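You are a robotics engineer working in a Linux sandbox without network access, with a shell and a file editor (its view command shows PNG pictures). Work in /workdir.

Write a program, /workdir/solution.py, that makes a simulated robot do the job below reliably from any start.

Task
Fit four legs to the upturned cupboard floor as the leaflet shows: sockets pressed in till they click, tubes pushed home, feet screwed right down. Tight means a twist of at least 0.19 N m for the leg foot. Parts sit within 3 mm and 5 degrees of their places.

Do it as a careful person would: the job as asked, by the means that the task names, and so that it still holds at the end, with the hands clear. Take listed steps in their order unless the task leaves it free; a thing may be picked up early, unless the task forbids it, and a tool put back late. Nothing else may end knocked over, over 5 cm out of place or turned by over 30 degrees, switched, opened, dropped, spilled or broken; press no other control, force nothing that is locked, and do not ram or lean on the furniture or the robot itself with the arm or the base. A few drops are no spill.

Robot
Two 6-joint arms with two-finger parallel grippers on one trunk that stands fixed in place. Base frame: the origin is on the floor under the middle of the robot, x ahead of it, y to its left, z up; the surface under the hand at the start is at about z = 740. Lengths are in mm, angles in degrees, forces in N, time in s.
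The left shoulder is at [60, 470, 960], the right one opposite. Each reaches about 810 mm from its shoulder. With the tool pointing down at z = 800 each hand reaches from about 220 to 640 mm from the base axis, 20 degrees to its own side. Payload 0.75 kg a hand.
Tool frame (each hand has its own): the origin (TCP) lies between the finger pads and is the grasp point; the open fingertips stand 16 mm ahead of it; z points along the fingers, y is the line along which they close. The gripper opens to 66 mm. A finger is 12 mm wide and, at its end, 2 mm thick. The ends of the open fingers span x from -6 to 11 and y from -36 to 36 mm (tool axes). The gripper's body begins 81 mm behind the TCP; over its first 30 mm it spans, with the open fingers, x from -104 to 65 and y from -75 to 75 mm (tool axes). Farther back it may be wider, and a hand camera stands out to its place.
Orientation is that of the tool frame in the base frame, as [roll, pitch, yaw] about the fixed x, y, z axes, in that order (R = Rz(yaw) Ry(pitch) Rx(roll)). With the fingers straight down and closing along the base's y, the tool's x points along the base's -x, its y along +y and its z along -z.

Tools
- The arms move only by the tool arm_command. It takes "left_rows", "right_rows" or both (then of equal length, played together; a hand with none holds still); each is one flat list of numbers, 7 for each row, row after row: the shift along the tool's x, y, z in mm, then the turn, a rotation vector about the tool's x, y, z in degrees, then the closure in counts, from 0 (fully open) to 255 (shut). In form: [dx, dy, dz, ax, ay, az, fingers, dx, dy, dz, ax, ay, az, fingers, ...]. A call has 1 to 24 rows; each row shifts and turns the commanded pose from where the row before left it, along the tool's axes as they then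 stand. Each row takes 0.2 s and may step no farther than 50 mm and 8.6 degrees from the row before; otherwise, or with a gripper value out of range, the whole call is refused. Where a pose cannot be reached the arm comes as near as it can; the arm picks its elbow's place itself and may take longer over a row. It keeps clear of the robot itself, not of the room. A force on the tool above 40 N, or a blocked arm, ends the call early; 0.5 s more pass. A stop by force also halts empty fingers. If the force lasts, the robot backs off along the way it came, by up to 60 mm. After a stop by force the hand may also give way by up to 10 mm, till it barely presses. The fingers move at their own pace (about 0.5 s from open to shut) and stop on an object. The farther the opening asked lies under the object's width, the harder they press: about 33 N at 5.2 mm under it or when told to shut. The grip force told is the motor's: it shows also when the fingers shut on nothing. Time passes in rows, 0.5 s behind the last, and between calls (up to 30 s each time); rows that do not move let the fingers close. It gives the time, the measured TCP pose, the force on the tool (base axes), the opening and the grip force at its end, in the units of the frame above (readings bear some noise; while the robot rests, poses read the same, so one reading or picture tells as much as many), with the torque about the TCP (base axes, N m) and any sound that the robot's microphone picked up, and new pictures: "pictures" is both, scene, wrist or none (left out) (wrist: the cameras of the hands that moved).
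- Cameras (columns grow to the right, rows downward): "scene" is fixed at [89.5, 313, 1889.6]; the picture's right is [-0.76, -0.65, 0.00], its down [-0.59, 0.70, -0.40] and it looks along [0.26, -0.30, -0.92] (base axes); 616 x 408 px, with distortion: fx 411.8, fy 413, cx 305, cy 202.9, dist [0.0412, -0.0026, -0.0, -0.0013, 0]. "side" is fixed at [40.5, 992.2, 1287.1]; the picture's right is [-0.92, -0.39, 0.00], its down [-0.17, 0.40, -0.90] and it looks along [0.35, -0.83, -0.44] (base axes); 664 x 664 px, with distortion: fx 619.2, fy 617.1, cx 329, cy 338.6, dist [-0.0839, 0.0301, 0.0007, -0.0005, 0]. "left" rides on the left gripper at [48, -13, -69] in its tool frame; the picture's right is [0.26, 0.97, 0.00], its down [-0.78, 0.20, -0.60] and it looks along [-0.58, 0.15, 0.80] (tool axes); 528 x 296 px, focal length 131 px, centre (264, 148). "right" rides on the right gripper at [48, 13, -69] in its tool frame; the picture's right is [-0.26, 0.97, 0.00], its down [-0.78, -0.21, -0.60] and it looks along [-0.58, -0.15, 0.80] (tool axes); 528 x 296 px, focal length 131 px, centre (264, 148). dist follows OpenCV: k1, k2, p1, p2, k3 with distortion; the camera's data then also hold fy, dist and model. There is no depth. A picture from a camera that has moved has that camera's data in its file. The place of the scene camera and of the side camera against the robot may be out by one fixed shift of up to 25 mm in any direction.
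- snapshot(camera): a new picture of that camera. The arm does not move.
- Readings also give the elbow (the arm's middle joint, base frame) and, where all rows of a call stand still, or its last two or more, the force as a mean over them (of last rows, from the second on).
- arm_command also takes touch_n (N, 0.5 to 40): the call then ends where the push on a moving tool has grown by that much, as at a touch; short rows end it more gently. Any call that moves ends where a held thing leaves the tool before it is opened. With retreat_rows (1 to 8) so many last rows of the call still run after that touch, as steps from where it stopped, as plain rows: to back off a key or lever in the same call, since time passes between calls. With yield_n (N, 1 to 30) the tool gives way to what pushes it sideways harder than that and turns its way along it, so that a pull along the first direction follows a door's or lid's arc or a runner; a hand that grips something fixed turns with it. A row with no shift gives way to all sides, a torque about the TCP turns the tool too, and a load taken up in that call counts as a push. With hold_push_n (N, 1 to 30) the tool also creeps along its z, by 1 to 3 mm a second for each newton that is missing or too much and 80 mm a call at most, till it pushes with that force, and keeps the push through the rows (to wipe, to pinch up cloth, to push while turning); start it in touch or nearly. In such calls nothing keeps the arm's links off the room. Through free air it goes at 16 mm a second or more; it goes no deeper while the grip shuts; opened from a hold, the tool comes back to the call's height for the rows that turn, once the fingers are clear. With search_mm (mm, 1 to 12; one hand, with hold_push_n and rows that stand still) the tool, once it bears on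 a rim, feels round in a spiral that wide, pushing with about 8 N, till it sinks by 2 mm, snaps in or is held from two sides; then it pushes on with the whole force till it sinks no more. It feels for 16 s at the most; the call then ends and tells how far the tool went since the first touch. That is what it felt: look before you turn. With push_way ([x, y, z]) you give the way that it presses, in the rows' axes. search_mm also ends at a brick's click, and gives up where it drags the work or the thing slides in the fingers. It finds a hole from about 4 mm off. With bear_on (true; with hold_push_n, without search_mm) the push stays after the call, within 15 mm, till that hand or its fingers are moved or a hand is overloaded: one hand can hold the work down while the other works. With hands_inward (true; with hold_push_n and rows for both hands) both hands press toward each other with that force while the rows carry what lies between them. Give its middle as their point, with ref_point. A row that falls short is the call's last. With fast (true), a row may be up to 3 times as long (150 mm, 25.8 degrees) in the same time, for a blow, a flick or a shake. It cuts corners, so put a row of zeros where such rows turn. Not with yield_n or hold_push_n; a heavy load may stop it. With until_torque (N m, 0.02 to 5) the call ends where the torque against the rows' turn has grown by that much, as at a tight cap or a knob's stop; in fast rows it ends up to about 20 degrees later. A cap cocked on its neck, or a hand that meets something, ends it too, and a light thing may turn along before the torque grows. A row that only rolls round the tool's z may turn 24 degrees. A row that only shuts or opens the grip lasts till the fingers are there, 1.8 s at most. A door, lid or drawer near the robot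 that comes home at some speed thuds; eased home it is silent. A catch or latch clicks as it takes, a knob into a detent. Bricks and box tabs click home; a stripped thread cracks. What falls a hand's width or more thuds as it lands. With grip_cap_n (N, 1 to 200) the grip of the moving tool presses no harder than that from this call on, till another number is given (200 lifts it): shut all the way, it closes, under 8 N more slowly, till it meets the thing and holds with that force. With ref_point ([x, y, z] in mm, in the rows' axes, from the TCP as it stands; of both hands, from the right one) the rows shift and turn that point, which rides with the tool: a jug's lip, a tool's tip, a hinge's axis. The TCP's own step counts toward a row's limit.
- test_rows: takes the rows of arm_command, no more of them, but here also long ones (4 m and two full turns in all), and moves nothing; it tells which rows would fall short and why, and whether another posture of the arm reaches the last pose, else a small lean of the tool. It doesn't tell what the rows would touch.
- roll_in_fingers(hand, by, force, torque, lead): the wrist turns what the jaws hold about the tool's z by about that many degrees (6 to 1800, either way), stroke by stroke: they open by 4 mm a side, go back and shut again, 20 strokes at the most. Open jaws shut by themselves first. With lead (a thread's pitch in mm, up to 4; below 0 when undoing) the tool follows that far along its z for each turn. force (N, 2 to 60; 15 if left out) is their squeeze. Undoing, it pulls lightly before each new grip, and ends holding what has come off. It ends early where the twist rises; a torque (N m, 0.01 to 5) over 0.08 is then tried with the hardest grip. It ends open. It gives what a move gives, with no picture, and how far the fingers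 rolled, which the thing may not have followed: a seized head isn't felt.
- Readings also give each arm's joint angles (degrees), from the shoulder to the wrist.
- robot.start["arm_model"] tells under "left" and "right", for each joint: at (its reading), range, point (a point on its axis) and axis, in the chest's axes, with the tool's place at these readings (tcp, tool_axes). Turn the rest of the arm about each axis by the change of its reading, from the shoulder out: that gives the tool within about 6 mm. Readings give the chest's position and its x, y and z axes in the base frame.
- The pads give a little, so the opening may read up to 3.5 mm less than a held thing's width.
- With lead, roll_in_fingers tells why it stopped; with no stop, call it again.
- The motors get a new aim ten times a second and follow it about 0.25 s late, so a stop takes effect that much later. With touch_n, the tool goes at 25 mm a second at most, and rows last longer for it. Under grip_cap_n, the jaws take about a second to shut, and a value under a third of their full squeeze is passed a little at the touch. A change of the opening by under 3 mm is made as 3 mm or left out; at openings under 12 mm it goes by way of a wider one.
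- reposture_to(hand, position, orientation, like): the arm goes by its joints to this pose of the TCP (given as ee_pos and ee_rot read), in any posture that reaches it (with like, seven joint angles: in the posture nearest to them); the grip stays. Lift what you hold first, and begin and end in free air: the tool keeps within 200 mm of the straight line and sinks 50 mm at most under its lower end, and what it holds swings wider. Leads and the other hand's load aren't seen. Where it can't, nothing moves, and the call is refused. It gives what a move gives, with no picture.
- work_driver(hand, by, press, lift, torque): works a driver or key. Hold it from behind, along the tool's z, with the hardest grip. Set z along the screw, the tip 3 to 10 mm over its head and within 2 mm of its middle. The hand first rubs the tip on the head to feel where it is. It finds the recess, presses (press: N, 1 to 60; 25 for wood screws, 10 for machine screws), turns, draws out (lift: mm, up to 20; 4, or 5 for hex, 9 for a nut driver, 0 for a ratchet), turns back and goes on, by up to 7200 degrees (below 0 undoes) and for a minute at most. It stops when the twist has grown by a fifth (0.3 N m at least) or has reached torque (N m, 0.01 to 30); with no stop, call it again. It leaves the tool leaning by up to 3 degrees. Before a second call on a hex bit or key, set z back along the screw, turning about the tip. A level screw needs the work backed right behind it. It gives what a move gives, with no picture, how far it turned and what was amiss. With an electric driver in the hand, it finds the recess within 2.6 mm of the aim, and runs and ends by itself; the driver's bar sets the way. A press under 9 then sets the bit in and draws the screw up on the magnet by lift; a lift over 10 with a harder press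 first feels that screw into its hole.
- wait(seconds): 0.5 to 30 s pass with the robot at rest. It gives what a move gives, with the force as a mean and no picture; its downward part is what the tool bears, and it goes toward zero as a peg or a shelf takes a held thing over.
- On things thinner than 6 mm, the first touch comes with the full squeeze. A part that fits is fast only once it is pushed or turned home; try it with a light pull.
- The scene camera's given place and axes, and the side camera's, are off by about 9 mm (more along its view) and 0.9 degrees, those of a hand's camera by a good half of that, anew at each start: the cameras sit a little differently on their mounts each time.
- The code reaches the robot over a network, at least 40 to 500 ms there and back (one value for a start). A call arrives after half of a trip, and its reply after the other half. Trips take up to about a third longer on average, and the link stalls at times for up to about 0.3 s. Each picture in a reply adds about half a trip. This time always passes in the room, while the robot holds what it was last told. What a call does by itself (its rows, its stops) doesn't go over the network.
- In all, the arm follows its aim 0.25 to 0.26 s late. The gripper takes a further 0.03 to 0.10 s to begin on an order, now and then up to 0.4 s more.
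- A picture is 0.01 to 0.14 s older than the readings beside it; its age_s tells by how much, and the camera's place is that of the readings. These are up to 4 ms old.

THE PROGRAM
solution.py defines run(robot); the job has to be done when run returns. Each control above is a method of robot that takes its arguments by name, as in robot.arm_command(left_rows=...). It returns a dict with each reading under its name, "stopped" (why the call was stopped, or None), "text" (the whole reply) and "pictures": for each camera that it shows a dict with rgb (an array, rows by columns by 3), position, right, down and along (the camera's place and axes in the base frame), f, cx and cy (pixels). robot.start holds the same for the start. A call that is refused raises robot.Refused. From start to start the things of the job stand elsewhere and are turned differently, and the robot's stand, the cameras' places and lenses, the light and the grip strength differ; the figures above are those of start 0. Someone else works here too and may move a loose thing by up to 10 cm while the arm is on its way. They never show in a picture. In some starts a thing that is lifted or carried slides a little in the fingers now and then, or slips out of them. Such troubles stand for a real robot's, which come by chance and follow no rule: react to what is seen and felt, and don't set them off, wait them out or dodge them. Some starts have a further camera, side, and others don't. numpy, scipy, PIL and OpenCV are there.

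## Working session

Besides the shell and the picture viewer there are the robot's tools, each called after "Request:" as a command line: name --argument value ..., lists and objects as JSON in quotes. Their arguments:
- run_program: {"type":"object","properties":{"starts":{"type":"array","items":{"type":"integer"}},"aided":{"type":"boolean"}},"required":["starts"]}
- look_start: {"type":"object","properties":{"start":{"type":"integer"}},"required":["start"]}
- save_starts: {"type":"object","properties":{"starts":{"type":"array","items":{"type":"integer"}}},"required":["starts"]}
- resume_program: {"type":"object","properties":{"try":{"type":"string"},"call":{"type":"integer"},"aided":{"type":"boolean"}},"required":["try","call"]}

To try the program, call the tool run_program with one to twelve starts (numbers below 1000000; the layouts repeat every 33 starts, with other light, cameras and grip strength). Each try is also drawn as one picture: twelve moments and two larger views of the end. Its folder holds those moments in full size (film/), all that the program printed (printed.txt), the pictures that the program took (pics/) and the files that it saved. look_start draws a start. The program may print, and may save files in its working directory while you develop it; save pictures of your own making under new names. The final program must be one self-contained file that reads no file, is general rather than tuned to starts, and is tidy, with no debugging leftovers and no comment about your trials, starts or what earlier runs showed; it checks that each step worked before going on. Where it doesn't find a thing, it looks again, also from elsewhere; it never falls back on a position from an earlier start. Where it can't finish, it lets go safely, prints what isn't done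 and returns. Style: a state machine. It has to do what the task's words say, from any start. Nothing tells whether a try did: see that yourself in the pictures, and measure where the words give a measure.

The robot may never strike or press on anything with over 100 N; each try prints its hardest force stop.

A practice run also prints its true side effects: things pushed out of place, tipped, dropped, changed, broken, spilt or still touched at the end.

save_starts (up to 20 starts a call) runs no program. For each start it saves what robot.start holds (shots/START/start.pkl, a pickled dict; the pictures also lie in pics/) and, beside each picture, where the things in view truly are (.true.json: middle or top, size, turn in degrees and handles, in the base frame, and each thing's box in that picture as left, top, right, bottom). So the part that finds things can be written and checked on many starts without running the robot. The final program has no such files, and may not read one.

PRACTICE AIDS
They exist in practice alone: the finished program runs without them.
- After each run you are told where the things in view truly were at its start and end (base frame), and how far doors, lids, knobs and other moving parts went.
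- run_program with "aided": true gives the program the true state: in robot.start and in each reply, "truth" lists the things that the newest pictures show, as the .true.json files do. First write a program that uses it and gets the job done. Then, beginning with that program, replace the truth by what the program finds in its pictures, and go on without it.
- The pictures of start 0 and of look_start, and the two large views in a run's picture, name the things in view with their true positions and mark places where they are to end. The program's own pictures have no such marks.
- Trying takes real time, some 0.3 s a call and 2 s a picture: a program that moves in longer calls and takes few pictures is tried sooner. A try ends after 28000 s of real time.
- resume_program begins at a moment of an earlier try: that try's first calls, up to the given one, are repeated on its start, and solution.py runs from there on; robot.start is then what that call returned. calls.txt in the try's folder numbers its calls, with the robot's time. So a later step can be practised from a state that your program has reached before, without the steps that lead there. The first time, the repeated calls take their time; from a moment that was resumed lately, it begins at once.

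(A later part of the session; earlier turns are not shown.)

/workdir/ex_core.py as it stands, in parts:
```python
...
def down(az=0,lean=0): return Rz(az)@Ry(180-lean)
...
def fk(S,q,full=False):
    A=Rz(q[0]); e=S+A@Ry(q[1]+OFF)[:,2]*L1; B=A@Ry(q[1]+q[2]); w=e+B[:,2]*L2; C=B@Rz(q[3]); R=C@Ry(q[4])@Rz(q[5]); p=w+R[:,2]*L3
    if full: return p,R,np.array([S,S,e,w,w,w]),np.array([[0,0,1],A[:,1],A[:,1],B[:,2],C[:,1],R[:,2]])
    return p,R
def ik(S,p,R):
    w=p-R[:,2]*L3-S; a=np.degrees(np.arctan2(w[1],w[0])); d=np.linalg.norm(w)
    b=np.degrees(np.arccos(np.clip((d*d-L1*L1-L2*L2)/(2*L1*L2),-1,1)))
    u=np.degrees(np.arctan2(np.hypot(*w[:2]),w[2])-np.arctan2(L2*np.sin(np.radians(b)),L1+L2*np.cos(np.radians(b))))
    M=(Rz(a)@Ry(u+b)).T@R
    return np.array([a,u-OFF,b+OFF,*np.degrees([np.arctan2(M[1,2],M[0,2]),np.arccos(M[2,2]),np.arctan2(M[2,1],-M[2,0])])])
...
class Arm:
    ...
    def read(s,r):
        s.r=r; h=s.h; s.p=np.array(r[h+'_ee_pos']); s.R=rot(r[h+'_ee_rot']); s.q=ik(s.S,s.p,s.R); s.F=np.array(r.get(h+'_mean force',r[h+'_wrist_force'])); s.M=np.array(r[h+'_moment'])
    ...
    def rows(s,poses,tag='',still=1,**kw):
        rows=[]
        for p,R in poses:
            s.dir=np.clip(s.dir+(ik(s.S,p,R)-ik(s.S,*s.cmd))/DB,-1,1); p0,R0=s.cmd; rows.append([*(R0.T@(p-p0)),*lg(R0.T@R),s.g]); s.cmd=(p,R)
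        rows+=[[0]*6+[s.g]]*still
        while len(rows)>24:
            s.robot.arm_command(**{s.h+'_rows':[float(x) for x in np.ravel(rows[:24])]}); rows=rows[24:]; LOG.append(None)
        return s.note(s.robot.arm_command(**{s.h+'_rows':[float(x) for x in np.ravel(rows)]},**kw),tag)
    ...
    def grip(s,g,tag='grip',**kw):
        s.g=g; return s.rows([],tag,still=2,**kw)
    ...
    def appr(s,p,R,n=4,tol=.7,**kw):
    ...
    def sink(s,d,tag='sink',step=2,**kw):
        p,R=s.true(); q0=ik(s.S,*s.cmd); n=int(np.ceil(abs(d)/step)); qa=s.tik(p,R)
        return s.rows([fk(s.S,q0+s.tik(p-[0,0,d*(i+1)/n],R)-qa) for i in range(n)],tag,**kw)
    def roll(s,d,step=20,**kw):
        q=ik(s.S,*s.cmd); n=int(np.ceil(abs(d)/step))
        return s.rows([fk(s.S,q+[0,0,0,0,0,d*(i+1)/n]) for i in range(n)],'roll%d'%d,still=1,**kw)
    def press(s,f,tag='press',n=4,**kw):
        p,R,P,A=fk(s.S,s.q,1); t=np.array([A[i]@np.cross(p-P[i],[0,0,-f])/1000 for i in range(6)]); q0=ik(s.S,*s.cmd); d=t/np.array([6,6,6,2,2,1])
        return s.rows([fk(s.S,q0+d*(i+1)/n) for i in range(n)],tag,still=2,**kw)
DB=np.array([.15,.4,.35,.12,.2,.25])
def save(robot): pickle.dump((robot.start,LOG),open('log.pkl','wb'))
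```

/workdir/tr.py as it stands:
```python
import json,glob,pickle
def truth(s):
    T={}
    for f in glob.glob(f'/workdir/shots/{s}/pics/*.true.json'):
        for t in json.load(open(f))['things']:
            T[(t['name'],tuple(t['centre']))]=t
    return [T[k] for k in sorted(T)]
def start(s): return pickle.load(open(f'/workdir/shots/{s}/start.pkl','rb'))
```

```bash
cd /workdir && cat runs/013_start0/printed.txt | cut -c1-200 | grep -v -e appr -e ' pre '
```

```text
1 l unwind t96 P 375.2 214.2 778.5 z -0.5 0.3 F 3.8 -2.9 -4.1 M -0.08 -0.08 0.05 q6 1.1 e6 0.2 gap 0.0  
      sock 375,215,766 y-113 t0 745-786 | pane 460,59,758 y-90 t0 740-776
3 l sink t102 P 367.7 217.9 822.4 z -1.7 1.3 F 1.0 0.1 -5.2 M -0.10 -0.07 -0.05 q6 1.0 e6 0.2 gap 0.0  
      sock 374,215,766 y-112 t0 745-786 | pane 459,59,758 y-90 t0 740-776
4 l grip t104 P 368.0 216.7 823.7 z -1.6 1.0 F 1.5 -1.0 -4.5 M 0.06 0.05 -0.07 q6 1.0 e6 0.2 gap 65.8  
9 l sink t115 P 376.0 214.4 783.9 z -0.2 0.0 F 1.0 -1.4 3.3 M 0.09 0.01 0.01 q6 1.0 e6 -0.3 gap 65.8  
10 l grip t117 P 375.7 214.2 783.8 z -0.2 0.0 F 0.6 -0.6 4.2 M 0.07 0.02 -0.02 q6 1.0 e6 -0.3 gap 38.4  
      sock 374,215,766 y-113 t0 745-786 | pane 459,59,758 y-90 t0 740-776
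11 l roll8 t118 P 375.6 214.1 783.8 z -0.3 -0.1 F -2.5 0.9 3.8 M 0.03 -0.31 0.31 q6 7.9 e6 0.9 gap 38.4  
      sock 374,215,766 y-119 t0 745-786 | pane 459,59,758 y-90 t0 740-776
12 l roll-8 t120 P 375.6 214.2 783.8 z -0.2 0.0 F -2.4 2.0 2.1 M -0.13 -0.16 -0.24 q6 1.5 e6 -0.7 gap 38.4  
      sock 374,215,766 y-113 t0 745-786 | pane 459,59,758 y-90 t0 740-776
13 l sink t121 P 375.6 214.2 783.8 z -0.3 -0.0 F 2.3 -1.7 -1.7 M -0.05 -0.14 -0.18 q6 1.5 e6 -0.8 gap 38.4  
      sock 374,215,766 y-113 t0 745-786 | pane 459,59,758 y-90 t0 740-776
14 l sink t122 P 374.4 215.2 783.8 z -0.6 0.2 F 2.8 -3.0 -6.4 M -0.05 -0.43 -0.12 q6 1.3 e6 -0.6 gap 38.3  
      sock 373,216,766 y-113 t0 745-786 | pane 458,60,758 y-90 t0 740-776
15 l sink t124 P 372.7 216.2 783.9 z -1.1 0.6 F 4.3 -3.8 -9.8 M -0.08 -0.43 -0.07 q6 1.0 e6 -0.3 gap 38.3  
      sock 371,217,766 y-113 t0 745-786 | pane 457,62,758 y-90 t0 740-776
16 l sink t126 P 372.7 216.2 783.7 z -1.1 0.6 F -0.3 1.6 8.9 M 0.24 0.34 0.02 q6 1.0 e6 -0.3 gap 38.3  
17 l grip t127 P 375.4 214.5 783.5 z -0.2 0.0 F 0.3 0.2 3.5 M 0.01 0.08 -0.03 q6 1.1 e6 -0.4 gap 66.0  
19 l sink t134 P 368.0 219.4 832.7 z -1.9 1.1 F -0.1 0.5 -5.0 M 0.00 -0.08 0.02 q6 0.7 e6 -0.0 gap 66.0  
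      sock 371,218,766 y-113 t0 745-786 | pane 457,62,758 y-90 t0 740-776
20 l  t137 P 327.9 400.9 1004.3 z 0.8 -1.2 F 7.0 -1.9 1.2 M 0.04 -0.09 0.11 q6 1.4 e6 -1.0 gap 66.0  
21 r  t139 P 369.0 -290.0 950.5 z -0.1 -0.3 F -5.4 -4.2 -1.3 M 0.01 0.10 0.02 q6 3.9 e6 0.1 gap 66.0  
27 r sink t154 P 370.3 -289.8 846.4 z 0.2 0.2 F 1.1 0.5 3.1 M 0.00 0.09 0.02 q6 4.2 e6 -0.0 gap 66.0  
28 r grip t156 P 370.3 -290.1 846.1 z 0.2 0.2 F 1.0 1.3 4.7 M -0.16 0.12 -0.06 q6 4.0 e6 0.1 gap 32.2  
      tube 371,-289,800 y-32 t1 740-861 | pane 457,62,758 y-90 t0 740-776
29 r sink t159 P 367.2 -292.2 964.4 z -1.3 -0.7 F 0.1 -0.5 -4.6 M 0.04 -0.04 0.02 q6 3.9 e6 0.3 gap 32.0  
30 r  t162 P 369.8 -1.4 971.8 z 0.0 -1.0 F -9.0 -14.5 -4.4 M 0.08 -0.06 -0.04 q6 4.1 e6 0.0 gap 32.0  
34 r sink t171 P 371.6 0.3 869.0 z 0.2 0.4 F -1.8 -1.9 -1.5 M 0.07 -0.05 0.00 q6 3.9 e6 0.3 gap 32.0 stopped in row 11 (right hand): the force on the tool changed by as much as was asked; the commande
      tube 372,1,818 y-5 t1 758-878 | pane 457,62,758 y-90 t0 740-776
35 r grip t172 P 371.5 0.2 869.0 z 0.2 0.3 F -1.3 -2.1 -0.4 M 0.06 -0.05 -0.02 q6 3.9 e6 0.0 gap 66.0  
36 r sink t175 P 370.5 -1.4 971.6 z 0.3 0.6 F -6.3 -10.6 -3.4 M 0.01 0.00 -0.04 q6 3.9 e6 0.0 gap 66.0  
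      tube 373,2,818 y-5 t0 758-878 | pane 457,62,758 y-90 t0 740-776
37 r  t179 P 330.7 -398.3 998.0 z -0.0 1.1 F 6.5 3.1 2.2 M -0.02 0.10 -0.08 q6 2.3 e6 0.7 gap 66.0  
38 l  t183 P 371.1 3.5 958.5 z 0.6 -0.4 F -9.6 15.8 -4.2 M -0.10 -0.02 -0.09 q6 -0.4 e6 0.0 gap 66.0  
44 l sink t198 P 371.3 2.4 865.6 z 0.1 -0.1 F 0.6 -1.2 2.5 M 0.05 0.10 0.10 q6 -0.4 e6 0.5 gap 66.0  
45 l grip t199 P 371.8 3.1 863.4 z 0.2 -0.0 F 3.1 -3.9 4.1 M 0.09 0.13 -0.02 q6 -0.1 e6 0.3 gap 32.0  
      tube 372,1,818 y-4 t1 758-878 | pane 457,62,758 y-90 t0 740-776
46 l sink t202 P 369.8 4.8 909.9 z -1.0 1.2 F -3.4 6.4 -3.6 M -0.03 -0.08 0.04 q6 -0.0 e6 0.2 gap 32.0  
47 l  t204 P 373.0 216.5 932.6 z 0.1 -0.2 F 7.5 -6.6 -0.3 M 0.04 0.09 0.13 q6 1.0 e6 -0.1 gap 32.0  
53 l look t215 P 375.0 218.1 897.4 z 0.1 -0.1 F 1.1 0.1 2.8 M 0.13 0.05 -0.15 q6 1.2 e6 -0.6 gap 32.0  
      tube 376,216,854 y12 t0 794-914 | sock 371,218,766 y-113 t0 745-786 | pane 457,62,758 y-90 t0 740-776
54 l sink t218 P 375.6 217.2 889.6 z 0.4 -0.4 F 1.6 0.0 15.3 M 0.23 0.30 -0.09 q6 1.3 e6 -0.6 gap 31.9  
      tube 376,216,846 y12 t1 786-906 | sock 371,217,766 y-113 t0 745-786 | pane 457,62,758 y-90 t0 740-776
55 l sink t220 P 381.6 211.8 889.6 z 2.1 -2.0 F -2.1 2.5 28.7 M 0.20 0.22 -0.12 q6 1.3 e6 -0.7 gap 31.9  
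      tube 380,212,847 y14 t5 785-909 | sock 371,217,766 y-113 t1 745-786 | pane 457,62,758 y-90 t0 740-776
56 l press t222 P 382.5 210.7 889.2 z 2.5 -2.2 F -3.6 3.0 32.3 M -0.02 -0.22 -0.06 q6 1.2 e6 -0.6 gap 31.9  
      tube 381,211,847 y14 t6 785-909 | sock 371,217,766 y-113 t1 745-786 | pane 457,62,758 y-90 t0 740-776
57 l press t224 P 382.7 210.5 889.0 z 2.5 -2.3 F -1.3 1.1 38.3 M 0.04 -0.07 -0.05 q6 1.2 e6 -0.6 gap 31.9  
      tube 381,211,847 y14 t6 785-909 | sock 371,217,766 y-113 t1 745-787 | pane 457,62,758 y-90 t0 740-776
58 l press t226 P 382.3 210.8 889.1 z 2.4 -2.1 F -2.6 1.2 -0.7 M -0.07 -0.08 -0.01 q6 1.2 e6 -0.6 gap 31.9 stopped in row 4 (left hand): the force on the tool passed its limit at 40 N (the readings ar
      tube 381,211,847 y14 t6 785-909 | sock 371,217,766 y-113 t0 745-786 | pane 457,62,758 y-90 t0 740-776
59 l press t228 P 383.1 210.5 889.3 z 2.6 -2.3 F -1.3 0.2 6.3 M -0.11 -0.17 0.04 q6 1.2 e6 -0.1 gap 31.9  
      tube 382,210,847 y14 t6 785-909 | sock 371,217,766 y-113 t0 745-786 | pane 457,62,758 y-90 t0 740-776
60 l press t230 P 387.6 207.0 900.3 z 4.0 -3.5 F 1.0 -0.9 -5.0 M 0.12 0.06 0.01 q6 1.3 e6 -0.1 gap 31.9  
61 l roll20 t231 P 387.9 206.7 900.6 z 4.0 -3.5 F 0.0 -0.4 -3.6 M -0.04 0.02 0.08 q6 21.1 e6 0.1 gap 31.9  
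      tube 389,207,858 y-6 t5 797-920 | sock 371,217,766 y-113 t0 745-786 | pane 457,62,758 y-90 t0 740-776
62 l sink t232 P 387.2 207.4 902.2 z 3.8 -3.4 F -0.2 -0.4 -5.6 M -0.10 -0.02 0.11 q6 21.1 e6 0.0 gap 31.9  
      tube 388,207,860 y-6 t5 799-922 | sock 371,217,766 y-113 t0 745-786 | pane 457,62,758 y-90 t0 740-776
63 l sink t233 P 386.8 207.7 905.7 z 3.9 -3.4 F -0.4 0.4 -5.6 M -0.08 -0.03 0.07 q6 21.2 e6 0.0 gap 31.9  
      tube 388,208,863 y-6 t5 802-925 | sock 371,217,766 y-113 t0 745-786 | pane 457,62,758 y-90 t0 740-776
64 l sink t235 P 387.4 207.2 909.9 z 3.9 -3.4 F 0.8 -0.9 -5.1 M -0.12 -0.04 0.06 q6 21.1 e6 0.1 gap 31.9  
      tube 388,207,868 y-6 t5 806-929 | sock 371,217,766 y-113 t0 745-786 | pane 457,62,758 y-90 t0 740-776
65 l sink t236 P 387.8 206.8 913.8 z 3.9 -3.4 F -1.3 -0.6 -4.6 M -0.05 -0.03 0.07 q6 21.2 e6 0.0 gap 31.9  
      tube 389,207,872 y-6 t5 810-933 | sock 371,217,766 y-113 t0 745-786 | pane 457,62,758 y-90 t0 740-776
```

```bash
cd /workdir && cat ex_core.py > solution.py; cat >> solution.py <<'E'
def run(robot):
    try: main(robot)
    finally: save(robot)
def main(robot):
    a=Arm(robot,'left'); b=Arm(robot,'right'); W=dict(pictures='wrist'); a.g=255
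    s,L=pickle.load(open('/workdir/runs/013_start0/log.pkl','rb'))
    a.cmd=(L[52][2],L[52][3])
    R=down(-40); a.appr([370,219.3,897],R,**W)
    for i in range(5): a.sink(6,**W)
    for i in range(3): a.press(9,**W)
    a.press(-27); a.roll(20,**W)
    for i in range(4): a.sink(-3.5,**W)
E
```

```text
(no output)
```

Request:
resume_program --try "013_start0" --call 107 --aided true

```text
start 0: the program ran to its end; ended at 247 s after 19 calls; force stops 0; side effects: leg tube1 is still touched; picture: runs/014_start0/film.png
truly, at the start (base frame, mm): leg tube middle [370.0, -288.0, 800.0], turned -32.0 degrees; leg tube middle [438.0, -185.0, 800.0], turned 93.0 degrees; leg tube middle [513.0, -230.0, 800.0], turned -90.0 degrees; leg tube middle [687.0, -216.0, 800.0], turned 116.0 degrees; leg socket middle [337.0, 345.0, 763.0], turned -90.0 degrees; leg foot middle [551.0, 469.0, 760.0], turned -7.0 degrees; leg socket middle [425.0, 345.0, 763.0], turned -90.0 degrees; leg foot middle [520.0, 565.0, 760.0], turned -49.0 degrees; leg socket middle [513.0, 345.0, 763.0], turned -90.0 degrees; leg foot middle [315.0, -378.0, 760.0], turned 99.0 degrees; leg socket middle [758.0, 349.0, 760.0], turned 98.0 degrees; leg foot middle [531.0, -339.0, 760.0], turned -80.0 degrees; cupboard floor panel middle [460.0, 59.0, 758.0], turned -90.0 degrees
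truly, at the end (base frame, mm): leg tube middle [368.0, 220.0, 827.0], turned -8.0 degrees; leg tube middle [438.0, -185.0, 800.0], turned 93.0 degrees; leg tube middle [513.0, -230.0, 800.0], turned -90.0 degrees; leg tube middle [687.0, -216.0, 800.0], turned 116.0 degrees; leg socket middle [370.0, 217.0, 766.0], turned -113.0 degrees; leg foot middle [551.0, 469.0, 760.0], turned -7.0 degrees; leg socket middle [425.0, 345.0, 763.0], turned -90.0 degrees; leg foot middle [520.0, 565.0, 760.0], turned -49.0 degrees; leg socket middle [513.0, 345.0, 763.0], turned -90.0 degrees; leg foot middle [315.0, -378.0, 760.0], turned 99.0 degrees; leg socket middle [758.0, 349.0, 760.0], turned 98.0 degrees; leg foot middle [531.0, -339.0, 760.0], turned -80.0 degrees; cupboard floor panel middle [457.0, 62.0, 758.0], turned -90.0 degrees
| pane 457,62,758 y-90 t0 740-776
8 l sink t229 P 370.4 218.6 881.0 z 0.3 -0.3 F 1.6 -0.7 2.4 M 0.07 0.01 0.08 q6 1.1 e6 -0.0 gap 32.0  
      tube 370,218,837 y11 t0 777-897 | sock 371,218,766 y-113 t0 745-786 | pane 457,62,758 y-90 t0 740-776
9 l sink t231 P 370.3 218.8 875.5 z 0.3 -0.4 F 1.7 -1.6 3.3 M 0.04 -0.07 0.10 q6 1.2 e6 -0.1 gap 32.0  
      tube 370,218,831 y11 t1 771-891 | sock 371,218,766 y-113 t0 745-786 | pane 457,62,758 y-90 t0 740-776
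10 l sink t232 P 370.2 218.6 869.3 z 0.3 -0.4 F 1.3 -1.1 3.1 M 0.02 -0.02 0.13 q6 1.2 e6 -0.1 gap 32.0  
      tube 370,218,825 y11 t1 765-885 | sock 371,218,766 y-113 t0 745-786 | pane 457,62,758 y-90 t0 740-776
11 l press t234 P 370.3 219.3 867.2 z 0.2 -0.3 F 0.0 0.2 8.9 M 0.06 -0.22 0.03 q6 1.3 e6 -0.2 gap 32.0  
      tube 370,218,823 y11 t1 763-883 | sock 371,218,766 y-113 t0 745-786 | pane 457,62,758 y-90 t0 740-776
12 l press t236 P 370.3 219.2 867.1 z 0.1 -0.2 F -0.6 0.6 13.7 M 0.08 -0.24 -0.02 q6 1.5 e6 -0.4 gap 32.0  
      tube 370,218,823 y11 t1 763-883 | sock 371,218,766 y-113 t0 745-786 | pane 457,62,758 y-90 t0 740-776
13 l press t238 P 370.3 219.2 867.1 z 0.1 -0.2 F -0.6 1.0 19.5 M -0.03 -0.09 0.11 q6 1.5 e6 -0.4 gap 32.0  
      tube 370,218,823 y11 t1 763-883 | sock 371,218,766 y-113 t0 745-786 | pane 457,62,758 y-90 t0 740-776
14 l press t240 P 370.3 219.2 867.2 z 0.1 -0.2 F 2.8 -1.2 4.1 M 0.05 0.02 -0.09 q6 1.4 e6 -0.3 gap 32.0  
15 l roll20 t241 P 370.4 218.8 867.2 z 0.1 -0.2 F 2.5 -1.0 3.3 M 0.02 -0.12 0.15 q6 21.2 e6 -0.0 gap 32.0  
      tube 370,218,823 y-9 t1 763-883 | sock 371,218,766 y-113 t0 745-786 | pane 457,62,758 y-90 t0 740-776
16 l sink t243 P 370.3 219.1 867.3 z 0.1 -0.1 F 1.8 -1.3 -2.2 M -0.22 -0.32 0.15 q6 21.2 e6 -0.1 gap 32.0  
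      tube 370,218,823 y-9 t1 763-883 | sock 371,218,766 y-113 t0 745-786 | pane 457,62,758 y-90 t0 740-776
17 l sink t244 P 368.8 220.7 867.7 z -0.4 0.3 F 1.9 0.5 -4.9 M -0.19 -0.34 0.15 q6 21.3 e6 -0.2 gap 32.0  
      tube 370,219,824 y-9 t2 763-884 | sock 371,218,766 y-113 t0 745-786 | pane 457,62,758 y-90 t0 740-776
18 l sink t245 P 368.4 222.0 868.3 z -0.7 0.6 F 2.8 -1.1 -7.1 M -0.17 -0.41 0.06 q6 21.4 e6 -0.2 gap 32.0  
      tube 369,220,824 y-8 t3 763-885 | sock 371,218,766 y-113 t0 745-786 | pane 457,62,758 y-90 t0 740-776
19 l sink t247 P 367.6 222.6 871.7 z -0.9 0.7 F 2.8 -0.4 -6.9 M -0.12 -0.31 0.06 q6 21.4 e6 -0.2 gap 32.0  
      tube 368,220,827 y-8 t4 766-889 | sock 370,217,766 y-113 t0 745-786 | pane 457,62,758 y-90 t0 740-776
```

```bash
cd /workdir && cat runs/014_start0/printed.txt | cut -c1-200 | head -24
```

```text
1 l pre t217 P 374.1 220.1 907.9 z 0.5 -0.0 F 5.1 -4.9 -2.2 M -0.11 -0.04 -0.07 q6 -0.1 e6 -0.5 gap 32.0  
2 l appr t218 P 371.7 218.5 898.0 z 0.2 0.1 F 0.0 0.5 1.9 M 0.09 0.05 0.05 q6 0.2 e6 0.0 gap 32.0  
3 l appr t221 P 368.7 219.9 896.0 z 0.1 -0.1 F 0.2 0.3 2.4 M 0.08 0.02 0.06 q6 0.7 e6 0.2 gap 32.0  
4 l appr t223 P 370.3 219.5 898.6 z 0.2 -0.2 F 1.7 -0.5 2.5 M 0.11 0.06 0.01 q6 0.9 e6 0.2 gap 32.0  
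5 l look t224 P 370.1 219.5 898.5 z 0.2 -0.2 F 0.9 -0.4 2.6 M 0.07 0.06 0.02 q6 0.9 e6 0.2 gap 32.0  
      tube 370,219,854 y11 t0 794-915 | sock 371,218,766 y-113 t0 745-786 | pane 457,62,758 y-90 t0 740-776
6 l sink t226 P 370.2 219.3 891.9 z 0.1 -0.2 F -0.2 0.0 2.3 M 0.08 0.05 0.07 q6 1.0 e6 0.1 gap 32.0  
      tube 370,218,848 y11 t0 788-908 | sock 371,218,766 y-113 t0 745-786 | pane 457,62,758 y-90 t0 740-776
7 l sink t228 P 370.5 218.8 886.9 z 0.1 -0.2 F 1.3 -0.8 3.7 M 0.10 0.04 0.08 q6 1.1 e6 0.0 gap 32.0  
      tube 370,218,843 y11 t0 783-903 | sock 371,218,766 y-113 t0 745-786 | pane 457,62,758 y-90 t0 740-776
8 l sink t229 P 370.4 218.6 881.0 z 0.3 -0.3 F 1.6 -0.7 2.4 M 0.07 0.01 0.08 q6 1.1 e6 -0.0 gap 32.0  
      tube 370,218,837 y11 t0 777-897 | sock 371,218,766 y-113 t0 745-786 | pane 457,62,758 y-90 t0 740-776
9 l sink t231 P 370.3 218.8 875.5 z 0.3 -0.4 F 1.7 -1.6 3.3 M 0.04 -0.07 0.10 q6 1.2 e6 -0.1 gap 32.0  
      tube 370,218,831 y11 t1 771-891 | sock 371,218,766 y-113 t0 745-786 | pane 457,62,758 y-90 t0 740-776
10 l sink t232 P 370.2 218.6 869.3 z 0.3 -0.4 F 1.3 -1.1 3.1 M 0.02 -0.02 0.13 q6 1.2 e6 -0.1 gap 32.0  
      tube 370,218,825 y11 t1 765-885 | sock 371,218,766 y-113 t0 745-786 | pane 457,62,758 y-90 t0 740-776
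11 l press t234 P 370.3 219.3 867.2 z 0.2 -0.3 F 0.0 0.2 8.9 M 0.06 -0.22 0.03 q6 1.3 e6 -0.2 gap 32.0  
      tube 370,218,823 y11 t1 763-883 | sock 371,218,766 y-113 t0 745-786 | pane 457,62,758 y-90 t0 740-776
12 l press t236 P 370.3 219.2 867.1 z 0.1 -0.2 F -0.6 0.6 13.7 M 0.08 -0.24 -0.02 q6 1.5 e6 -0.4 gap 32.0  
      tube 370,218,823 y11 t1 763-883 | sock 371,218,766 y-113 t0 745-786 | pane 457,62,758 y-90 t0 740-776
13 l press t238 P 370.3 219.2 867.1 z 0.1 -0.2 F -0.6 1.0 19.5 M -0.03 -0.09 0.11 q6 1.5 e6 -0.4 gap 32.0  
      tube 370,218,823 y11 t1 763-883 | sock 371,218,766 y-113 t0 745-786 | pane 457,62,758 y-90 t0 740-776
14 l press t240 P 370.3 219.2 867.2 z 0.1 -0.2 F 2.8 -1.2 4.1 M 0.05 0.02 -0.09 q6 1.4 e6 -0.3 gap 32.0  
15 l roll20 t241 P 370.4 218.8 867.2 z 0.1 -0.2 F 2.5 -1.0 3.3 M 0.02 -0.12 0.15 q6 21.2 e6 -0.0 gap 32.0  
```

```bash
cd /workdir && cat ex_core.py > solution.py; cat >> solution.py <<'E'
def run(robot):
    try: main(robot)
    finally: save(robot)
def main(robot):
    a=Arm(robot,'left'); b=Arm(robot,'right'); W=dict(pictures='wrist'); a.g=255
    s,L=pickle.load(open('/workdir/runs/014_start0/log.pkl','rb'))
    a.cmd=(L[12][2],L[12][3])
    a.press(18,**W); a.roll(30,**W); a.roll(-30,**W)
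    for i in range(4):
        a.press(6,**W)
        if a.r['stopped']: break
    a.roll(20,**W)
    for i in range(5): a.sink(-3.5,**W)
E
```

```text
(no output)
```

Request:
resume_program --try "014_start0" --call 120 --aided true

```text
start 0: the program ran to its end; ended at 257 s after 12 calls; force stops 1, the hardest at 40 N; side effects: leg tube1 is still touched; picture: runs/015_start0/film.png
truly, at the start (base frame, mm): leg tube middle [370.0, -288.0, 800.0], turned -32.0 degrees; leg tube middle [438.0, -185.0, 800.0], turned 93.0 degrees; leg tube middle [513.0, -230.0, 800.0], turned -90.0 degrees; leg tube middle [687.0, -216.0, 800.0], turned 116.0 degrees; leg socket middle [337.0, 345.0, 763.0], turned -90.0 degrees; leg foot middle [551.0, 469.0, 760.0], turned -7.0 degrees; leg socket middle [425.0, 345.0, 763.0], turned -90.0 degrees; leg foot middle [520.0, 565.0, 760.0], turned -49.0 degrees; leg socket middle [513.0, 345.0, 763.0], turned -90.0 degrees; leg foot middle [315.0, -378.0, 760.0], turned 99.0 degrees; leg socket middle [758.0, 349.0, 760.0], turned 98.0 degrees; leg foot middle [531.0, -339.0, 760.0], turned -80.0 degrees; cupboard floor panel middle [460.0, 59.0, 758.0], turned -90.0 degrees
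truly, at the end (base frame, mm): leg tube middle [370.0, 219.0, 833.0], turned -8.0 degrees; leg tube middle [438.0, -185.0, 800.0], turned 93.0 degrees; leg tube middle [513.0, -230.0, 800.0], turned -90.0 degrees; leg tube middle [687.0, -216.0, 800.0], turned 116.0 degrees; leg socket middle [371.0, 218.0, 765.0], turned -113.0 degrees; leg foot middle [551.0, 469.0, 760.0], turned -7.0 degrees; leg socket middle [425.0, 345.0, 763.0], turned -90.0 degrees; leg foot middle [520.0, 565.0, 760.0], turned -49.0 degrees; leg socket middle [513.0, 345.0, 763.0], turned -90.0 degrees; leg foot middle [315.0, -378.0, 760.0], turned 99.0 degrees; leg socket middle [758.0, 349.0, 760.0], turned 98.0 degrees; leg foot middle [531.0, -339.0, 760.0], turned -80.0 degrees; cupboard floor panel middle [457.0, 62.0, 758.0], turned -90.0 degrees; leaflet middle [800.0, 78.0, 873.0], turned -82.0 degrees
.6 218.7 866.6 z 0.1 -0.2 F -1.9 1.5 29.6 M -0.03 -0.27 0.20 q6 31.0 e6 0.1 gap 32.0  
      tube 370,218,823 y-18 t0 763-883 | sock 371,218,765 y-113 t0 745-786 | pane 457,62,758 y-90 t0 740-776
3 l roll-30 t243 P 370.9 219.1 866.4 z 0.2 -0.0 F -0.6 1.7 30.9 M -0.05 -0.15 -0.23 q6 1.9 e6 -0.8 gap 32.0  
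      tube 371,218,823 y11 t0 763-883 | sock 371,218,765 y-113 t0 745-786 | pane 457,62,758 y-90 t0 740-776
4 l press t245 P 371.0 219.0 866.3 z 0.2 -0.0 F 1.3 0.1 36.0 M 0.10 0.02 -0.21 q6 1.7 e6 -0.6 gap 32.0  
      tube 371,218,823 y11 t0 763-883 | sock 371,218,765 y-113 t0 745-786 | pane 457,62,758 y-90 t0 740-776
5 l press t247 P 371.0 218.8 866.1 z 0.2 -0.1 F 1.2 -0.5 39.1 M 0.09 -0.06 -0.03 q6 1.6 e6 -0.5 gap 32.0  
      tube 370,218,823 y12 t0 763-883 | sock 371,218,765 y-113 t0 745-786 | pane 457,62,758 y-90 t0 740-776
6 l press t249 P 370.9 218.8 866.3 z 0.2 -0.1 F -2.4 1.9 1.0 M 0.03 -0.11 0.06 q6 1.6 e6 -0.5 gap 32.0 stopped in row 5 (left hand): the force on the tool passed its limit at 40 N (the readings are from after the stop); the commanded pose is now the measured one 
      tube 371,218,823 y12 t0 763-883 | sock 371,218,765 y-113 t0 745-786 | pane 457,62,758 y-90 t0 740-776
7 l roll20 t250 P 371.1 218.6 866.3 z 0.2 -0.2 F 1.0 -0.9 1.2 M 0.01 0.13 0.12 q6 21.1 e6 0.5 gap 32.0  
      tube 371,218,823 y-8 t0 763-883 | sock 371,218,765 y-113 t0 745-786 | pane 457,62,758 y-90 t0 740-776
8 l sink t251 P 370.8 218.6 866.4 z 0.2 -0.1 F 0.4 -0.4 -2.5 M -0.20 -0.16 0.10 q6 21.2 e6 0.3 gap 32.0  
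      tube 371,218,823 y-8 t0 763-883 | sock 371,218,765 y-113 t0 745-786 | pane 457,62,758 y-90 t0 740-776
9 l sink t252 P 370.4 219.3 866.9 z -0.0 0.0 F 0.9 -1.3 -6.0 M -0.26 -0.31 0.11 q6 21.3 e6 0.3 gap 32.0  
      tube 370,218,824 y-8 t1 763-884 | sock 371,218,765 y-113 t0 745-786 | pane 457,62,758 y-90 t0 740-776
10 l sink t254 P 370.2 219.5 869.3 z -0.1 0.2 F 1.7 -2.7 -6.4 M -0.25 -0.25 0.12 q6 21.3 e6 0.3 gap 32.0  
      tube 370,218,826 y-8 t1 766-887 | sock 371,218,765 y-113 t0 745-786 | pane 457,62,758 y-90 t0 740-776
11 l sink t255 P 370.0 219.8 872.7 z -0.2 0.3 F 3.0 -1.6 -5.5 M -0.23 -0.26 0.12 q6 21.2 e6 0.4 gap 32.0  
      tube 370,219,830 y-8 t1 769-890 | sock 371,218,765 y-113 t0 745-786 | pane 457,62,758 y-90 t0 740-776
12 l sink t257 P 369.5 220.2 875.9 z -0.2 0.3 F 2.1 -1.5 -6.5 M -0.23 -0.28 0.05 q6 21.2 e6 0.4 gap 32.0  
      tube 370,219,833 y-8 t1 772-893 | sock 371,218,765 y-113 t0 745-786 | pane 457,62,758 y-90 t0 740-776
```

```bash
cd /workdir && cat runs/015_start0/printed.txt | cut -c1-200 | head -12
```

```text
1 l press t240 P 370.4 218.8 867.0 z 0.2 -0.1 F -0.2 0.5 30.9 M 0.02 -0.10 -0.08 q6 1.3 e6 -0.2 gap 32.0  
      tube 370,218,823 y11 t1 763-883 | sock 371,218,766 y-113 t0 745-786 | pane 457,62,758 y-90 t0 740-776
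2 l roll30 t242 P 370.6 218.7 866.6 z 0.1 -0.2 F -1.9 1.5 29.6 M -0.03 -0.27 0.20 q6 31.0 e6 0.1 gap 32.0  
      tube 370,218,823 y-18 t0 763-883 | sock 371,218,765 y-113 t0 745-786 | pane 457,62,758 y-90 t0 740-776
3 l roll-30 t243 P 370.9 219.1 866.4 z 0.2 -0.0 F -0.6 1.7 30.9 M -0.05 -0.15 -0.23 q6 1.9 e6 -0.8 gap 32.0  
      tube 371,218,823 y11 t0 763-883 | sock 371,218,765 y-113 t0 745-786 | pane 457,62,758 y-90 t0 740-776
4 l press t245 P 371.0 219.0 866.3 z 0.2 -0.0 F 1.3 0.1 36.0 M 0.10 0.02 -0.21 q6 1.7 e6 -0.6 gap 32.0  
      tube 371,218,823 y11 t0 763-883 | sock 371,218,765 y-113 t0 745-786 | pane 457,62,758 y-90 t0 740-776
5 l press t247 P 371.0 218.8 866.1 z 0.2 -0.1 F 1.2 -0.5 39.1 M 0.09 -0.06 -0.03 q6 1.6 e6 -0.5 gap 32.0  
      tube 370,218,823 y12 t0 763-883 | sock 371,218,765 y-113 t0 745-786 | pane 457,62,758 y-90 t0 740-776
6 l press t249 P 370.9 218.8 866.3 z 0.2 -0.1 F -2.4 1.9 1.0 M 0.03 -0.11 0.06 q6 1.6 e6 -0.5 gap 32.0 stopped in row 5 (left hand): the force on the tool passed its limit at 40 N (the readings are fr
      tube 371,218,823 y12 t0 763-883 | sock 371,218,765 y-113 t0 745-786 | pane 457,62,758 y-90 t0 740-776
```

```bash
cd /workdir && cat > lay.py <<'E'
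from tr import *
import numpy as np
for s in range(33):
    T=truth(s); P=[t for t in T if 'panel' in t['name']][0]; cx,cy=P['centre'][:2]
    d=[min(np.hypot(cx+sx*85-60,cy+11+sy*145-k*470) for k in(-1,1)) for sy in(1,-1) for sx in(-1,1)]
    def rel(n): return ' '.join('%d,%d%s'%(t['centre'][0]-cx,t['centre'][1]-cy,'t%d'%t['tilt'] if t['tilt']>1 else '') for t in T if n in t['name'])
    print(s,int(cx),int(cy),np.round(d).astype(int),'| S',rel('socket'),'| T',rel('tube'),'| F',rel('foot'))
E
python3 lay.py
```

```text
0 460 59 [405 548 505 625] | S -123,286 -35,286 53,286 298,290 | T -90,-347 -22,-244 53,-289 227,-275 | F -145,-437 60,506 71,-398 91,410
1 460 59 [405 548 505 625] | S -123,286 -35,286 53,286 256,298 | T -177,-370 -35,-289 74,-338 261,-323 | F -108,408 -44,-395 -14,475 180,-391
2 460 59 [405 548 505 625] | S -92,374 -35,286 53,286 141,286 | T -169,-266 -35,-289 79,-420 247,-318 | F -133,-461 -13,-504 106,430 273,321
3 460 59 [405 548 505 625] | S -164,336t29 -35,286 53,286 194,327t29 | T -129,-244 -29,-376 46,-394 271,-289 | F -130,-478 -61,422 178,421 185,-216
4 460 59 [405 548 505 625] | S -35,286 -23,420 44,235t30 212,412 | T -169,-304 -35,-289 53,-289 168,-213 | F -128,492 -28,520 -26,-399 88,-439
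5 510 59 [445 593 538 665] | S -123,286 -35,286 53,286 201,325t29 | T -173,-314 -35,-289 130,-362 195,-377 | F -114,391 -104,-446 15,459 117,-445
6 460 59 [405 548 505 625] | S -123,286 -35,286 105,408 203,301t30 | T -123,-289 -35,-289 53,-289 137,-374 | F -136,-389 -87,395 -39,-407 -39,474
7 460 59 [405 548 505 625] | S -173,293t30 -35,286 53,286 153,381 | T -82,-358 -35,-289 127,-336 195,-357 | F -98,438 -47,-459 55,-481 69,390
8 460 -41 [475 601 432 568] | S -131,335t29 -35,286 53,286 262,334 | T -173,-152 -112,-236 60,-348 167,-389 | F -116,453 -99,-398 176,180 233,-279
9 510 9 [476 616 502 637] | S -122,347 1,336t30 97,340 211,300 | T -167,-252 -35,-289 64,-335 248,-361 | F -119,459 -112,-463 39,470 108,-436
10 460 159 [351 509 545 658] | S -123,286 -35,286 53,286 244,292 | T -170,-292 -95,-243 12,-243 186,-281 | F -141,-437 -95,433 81,-434 91,451
11 460 9 [438 573 467 595] | S -123,286 -35,286 68,370 197,291t30 | T -173,-315 -9,-337 29,-243 206,-322 | F -93,472 21,-456 107,461 116,-414
12 460 9 [438 573 467 595] | S -178,285t34 -8,342 111,332t6 205,284 | T -123,-289 -35,-289 53,-289 187,-192 | F -107,382 -94,-446 -30,490 9,-406
13 460 59 [405 548 505 625] | S -143,399 -35,286 53,286 80,408 | T -177,-287 -35,-289 53,-289 178,-167 | F -17,-464 -5,512 93,-376 305,249
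14 460 59 [405 548 505 625] | S -150,332t30 -35,286 53,286 177,340 | T -123,-289 -35,-289 105,-366 232,-265 | F -141,441 -131,-435 -36,-436 103,494
15 410 159 [307 462 518 622] | S -83,397 -35,286 97,336t29 188,206 | T -123,-289 -35,-289 53,-289 147,-244 | F -73,514 19,415 131,-479 237,-304
16 460 9 [438 573 467 595] | S -173,270t29 -35,286 53,286 172,351 | T -107,-335 -35,-289 -8,-371 50,-388 | F -66,514 -49,384 -32,-484 245,-309
17 460 59 [405 548 505 625] | S -123,286 -35,286 91,436 110,340t30 | T -47,-392 -35,-289 84,-334 249,-289 | F -135,507 2,429 80,-407 85,-515
18 410 9 [404 531 435 555] | S -123,286 -35,286 50,426 184,333t30 | T -123,-289 -35,-289 53,-289 212,-243 | F -107,442 -74,-373 139,411 223,-339
19 460 109 [376 527 545 658] | S -123,286 -35,286 53,286 203,148 | T -123,-289 -13,-389 124,-387 256,-307 | F -123,-374 -86,-497 -64,379 -51,501
20 410 59 [368 504 476 588] | S -123,286 18,394 53,286 193,292t30 | T -123,-289 -35,-289 53,-289 150,-242 | F -101,438 -44,-501 142,-376 148,390
21 460 59 [405 548 505 625] | S -121,349 -35,286 53,286 141,286 | T -169,-214 -60,-243 107,-360 194,-302 | F -91,-395 -73,518 98,-440 164,410
22 460 59 [405 548 505 625] | S -123,286 -43,331t30 53,286 163,350 | T -175,-100 -35,-289 61,-242 168,-187 | F -139,387 -72,-393 16,-423 55,379
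23 460 59 [405 548 505 625] | S -123,286 -35,286 53,286 199,296t29 | T -168,-69 -88,-343 65,-392 133,-427 | F -57,474 46,-500 112,432 275,-293
24 460 -41 [475 601 432 568] | S -123,286 -35,286 53,286 279,250 | T -173,-214 -11,-244 53,-289 165,-413 | F -73,-484 -7,425 35,-421 87,397
25 410 9 [404 531 435 555] | S -123,286 -35,286 54,386 231,323 | T -123,-289 -35,-289 53,-289 181,-113 | F -92,408 -34,-416 19,475 128,-394
26 510 159 [397 557 576 696] | S -151,330t29 -39,333t6 53,286 211,279 | T -164,-186 -35,-289 8,-338 149,-443 | F -102,-374 -64,451 -13,-471 124,386
27 460 59 [405 548 505 625] | S -123,286 -35,286 53,286 292,255 | T -166,-223 9,-449 95,-387 214,-361 | F -39,-375 69,449 189,-174 197,418
28 410 9 [404 531 435 555] | S -123,286 -35,286 53,286 209,306 | T -103,-418 -13,-368 53,-289 163,-138 | F -77,388 59,450 97,-386 201,-381
29 460 -41 [475 601 432 568] | S -129,332t30 -35,286 53,382 228,354 | T -169,-170 -35,-289 53,-289 198,-251 | F -53,-493 -53,438 131,334 244,-340
30 510 59 [445 593 538 665] | S -121,347 -35,286 89,335t6 189,329t30 | T -168,-129 -35,-289 14,-343 205,-327 | F -135,454 -67,-403 6,475 119,-420
31 460 9 [438 573 467 595] | S -123,286 -35,286 53,286 262,315 | T -166,-186 -35,-289 53,-289 100,-375 | F -135,-394 -43,428 10,-383 64,457
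32 460 59 [405 548 505 625] | S -134,330t29 -42,336t30 51,336t29 207,318 | T -175,-215 -35,-289 109,-335 177,-175 | F -130,-404 -102,516 54,-474 57,489
```

```bash
cd /workdir && python3 - <<'E'
s=open('ex_core.py').read()
s=s.replace("DB=np.array","""    def load(s,F,tag='load',n=4,**kw):
        p,R,P,A=fk(s.S,s.q,1); t=np.array([A[i]@np.cross(p-P[i],F)/1000 for i in range(6)]); q0=ik(s.S,*s.cmd); d=t/np.array([6,6,6,2,2,1])
        return s.rows([fk(s.S,q0+d*(i+1)/n) for i in range(n)],tag,still=2,**kw)
DB=np.array""")
open('ex_core.py','w').write(s)
E
cat ex_core.py > solution.py; cat >> solution.py <<'E'
def run(robot):
    try: main(robot)
    finally: save(robot)
def main(robot):
    a=Arm(robot,'left'); b=Arm(robot,'right'); W=dict(pictures='wrist'); a.g=255
    s,L=pickle.load(open('/workdir/runs/011_start0/log.pkl','rb'))
    a.cmd=(L[7][2],L[7][3])
    a.roll(30,**W)
    a.press(36,**W)
    r=a.p-a.S; t=np.array([r[1],-r[0],0]); t/=np.linalg.norm(t); print(t)
    for i in range(5): a.load(3.5*t,**W)
    for i in range(10): a.roll(6,**W)
    a.load(3.5*t,**W)
    for i in range(8): a.roll(6,**W)
    a.load(-21*t,**W); a.press(-36,**W); a.grip(0,**W)
E
```

```text
(no output)
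```

Request:
resume_program --try "011_start0" --call 187 --aided true

```text
start 0: the program ran to its end; ended at 375 s after 29 calls; force stops 0; side effects: none; picture: runs/016_start0/film.png
truly, at the start (base frame, mm): leg tube middle [370.0, -288.0, 800.0], turned -32.0 degrees; leg tube middle [438.0, -185.0, 800.0], turned 93.0 degrees; leg tube middle [513.0, -230.0, 800.0], turned -90.0 degrees; leg tube middle [687.0, -216.0, 800.0], turned 116.0 degrees; leg socket middle [337.0, 345.0, 763.0], turned -90.0 degrees; leg foot middle [551.0, 469.0, 760.0], turned -7.0 degrees; leg socket middle [425.0, 345.0, 763.0], turned -90.0 degrees; leg foot middle [520.0, 565.0, 760.0], turned -49.0 degrees; leg socket middle [513.0, 345.0, 763.0], turned -90.0 degrees; leg foot middle [315.0, -378.0, 760.0], turned 99.0 degrees; leg socket middle [758.0, 349.0, 760.0], turned 98.0 degrees; leg foot middle [531.0, -339.0, 760.0], turned -80.0 degrees; cupboard floor panel middle [460.0, 59.0, 758.0], turned -90.0 degrees
truly, at the end (base frame, mm): leg tube middle [361.0, 221.0, 823.0], turned -138.0 degrees; leg tube middle [438.0, -185.0, 800.0], turned 93.0 degrees; leg tube middle [513.0, -230.0, 800.0], turned -90.0 degrees; leg tube middle [687.0, -216.0, 800.0], turned 116.0 degrees; leg socket middle [361.0, 221.0, 765.0], turned -114.0 degrees; leg foot middle [361.0, 221.0, 878.0], turned 179.0 degrees; leg socket middle [425.0, 345.0, 763.0], turned -90.0 degrees; leg foot middle [520.0, 565.0, 760.0], turned -49.0 degrees; leg socket middle [513.0, 345.0, 763.0], turned -90.0 degrees; leg foot middle [315.0, -378.0, 760.0], turned 99.0 degrees; leg socket middle [758.0, 349.0, 760.0], turned 98.0 degrees; leg foot middle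 [531.0, -339.0, 760.0], turned -80.0 degrees; cupboard floor panel middle [451.0, 68.0, 758.0], turned -88.0 degrees
93.8 z -1.1 -0.2 F -3.2 8.1 27.2 M 0.60 -0.09 0.14 q6 -17.9 e6 1.1 gap 53.8  
      tube 360,220,823 y-101 t1 762-883 | sock 361,221,765 y-113 t0 745-786 | foot 359,219,878 y-144 t1 856-899 | pane 451,68,758 y-88 t0 740-776
21 l roll6 t363 P 357.6 220.4 893.8 z -1.1 -0.2 F -2.5 8.6 26.6 M 0.61 -0.06 0.16 q6 -11.6 e6 0.8 gap 53.8  
      tube 360,220,823 y-107 t1 762-883 | sock 361,221,765 y-113 t0 745-786 | foot 360,219,878 y-150 t1 856-899 | pane 451,68,758 y-88 t0 740-776
22 l roll6 t364 P 358.5 220.2 893.6 z -0.9 -0.3 F -0.7 7.2 26.2 M 0.54 -0.23 0.21 q6 -5.7 e6 1.0 gap 53.8  
      tube 361,219,823 y-113 t1 762-883 | sock 361,221,765 y-113 t1 745-786 | foot 360,218,878 y-156 t1 856-899 | pane 451,68,758 y-88 t0 740-776
23 l roll6 t366 P 358.7 220.5 893.6 z -0.9 -0.2 F -2.1 7.1 25.4 M 0.50 -0.29 0.15 q6 0.4 e6 0.8 gap 53.8  
      tube 361,219,823 y-119 t1 762-883 | sock 361,221,765 y-113 t1 745-786 | foot 360,218,878 y-162 t1 856-899 | pane 451,68,758 y-88 t0 740-776
24 l roll6 t367 P 358.9 220.4 893.6 z -0.8 -0.2 F -3.3 8.4 25.1 M 0.38 -0.33 0.08 q6 6.4 e6 0.8 gap 53.8  
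      tube 361,219,823 y-125 t1 762-883 | sock 361,221,765 y-114 t1 745-786 | foot 360,218,878 y-168 t1 856-899 | pane 451,68,758 y-88 t0 740-776
25 l roll6 t368 P 358.9 220.5 893.6 z -0.8 -0.2 F 0.7 6.0 25.1 M 0.43 -0.26 0.11 q6 12.2 e6 1.0 gap 53.8  
      tube 361,219,823 y-131 t2 762-883 | sock 361,221,765 y-114 t1 745-786 | foot 360,218,878 y-174 t1 856-899 | pane 451,68,758 y-88 t0 740-776
26 l roll6 t369 P 359.1 220.3 893.6 z -0.7 -0.3 F -0.6 6.6 23.9 M 0.38 -0.27 0.09 q6 18.1 e6 1.1 gap 53.8  
      tube 361,219,823 y-137 t2 762-883 | sock 361,221,765 y-114 t1 745-786 | foot 360,218,878 y-180 t2 856-899 | pane 451,68,758 y-88 t0 740-776
27 l load t371 P 359.4 220.0 893.6 z -0.5 -0.2 F -1.9 1.8 25.9 M -0.13 0.15 0.00 q6 18.7 e6 0.5 gap 53.8  
      tube 361,219,823 y-138 t2 762-883 | sock 361,221,765 y-114 t0 745-786 | foot 360,217,878 y179 t2 856-899 | pane 451,68,758 y-88 t0 740-776
28 l press t373 P 359.2 219.9 894.2 z -0.5 -0.1 F -0.5 0.6 4.0 M 0.02 0.26 -0.08 q6 18.7 e6 0.5 gap 53.8  
      tube 361,219,823 y-138 t2 762-884 | sock 361,221,765 y-114 t0 745-786 | foot 360,217,878 y179 t2 856-900 | pane 451,68,758 y-88 t0 740-776
29 l grip t374 P 360.2 219.6 894.3 z -0.1 -0.2 F 0.8 0.1 0.7 M 0.01 0.11 -0.05 q6 18.7 e6 0.5 gap 65.8  
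      tube 361,221,823 y-138 t0 763-883 | sock 361,221,765 y-114 t0 745-786 | foot 361,221,878 y179 t0 858-899 | pane 451,68,758 y-88 t0 740-776
```

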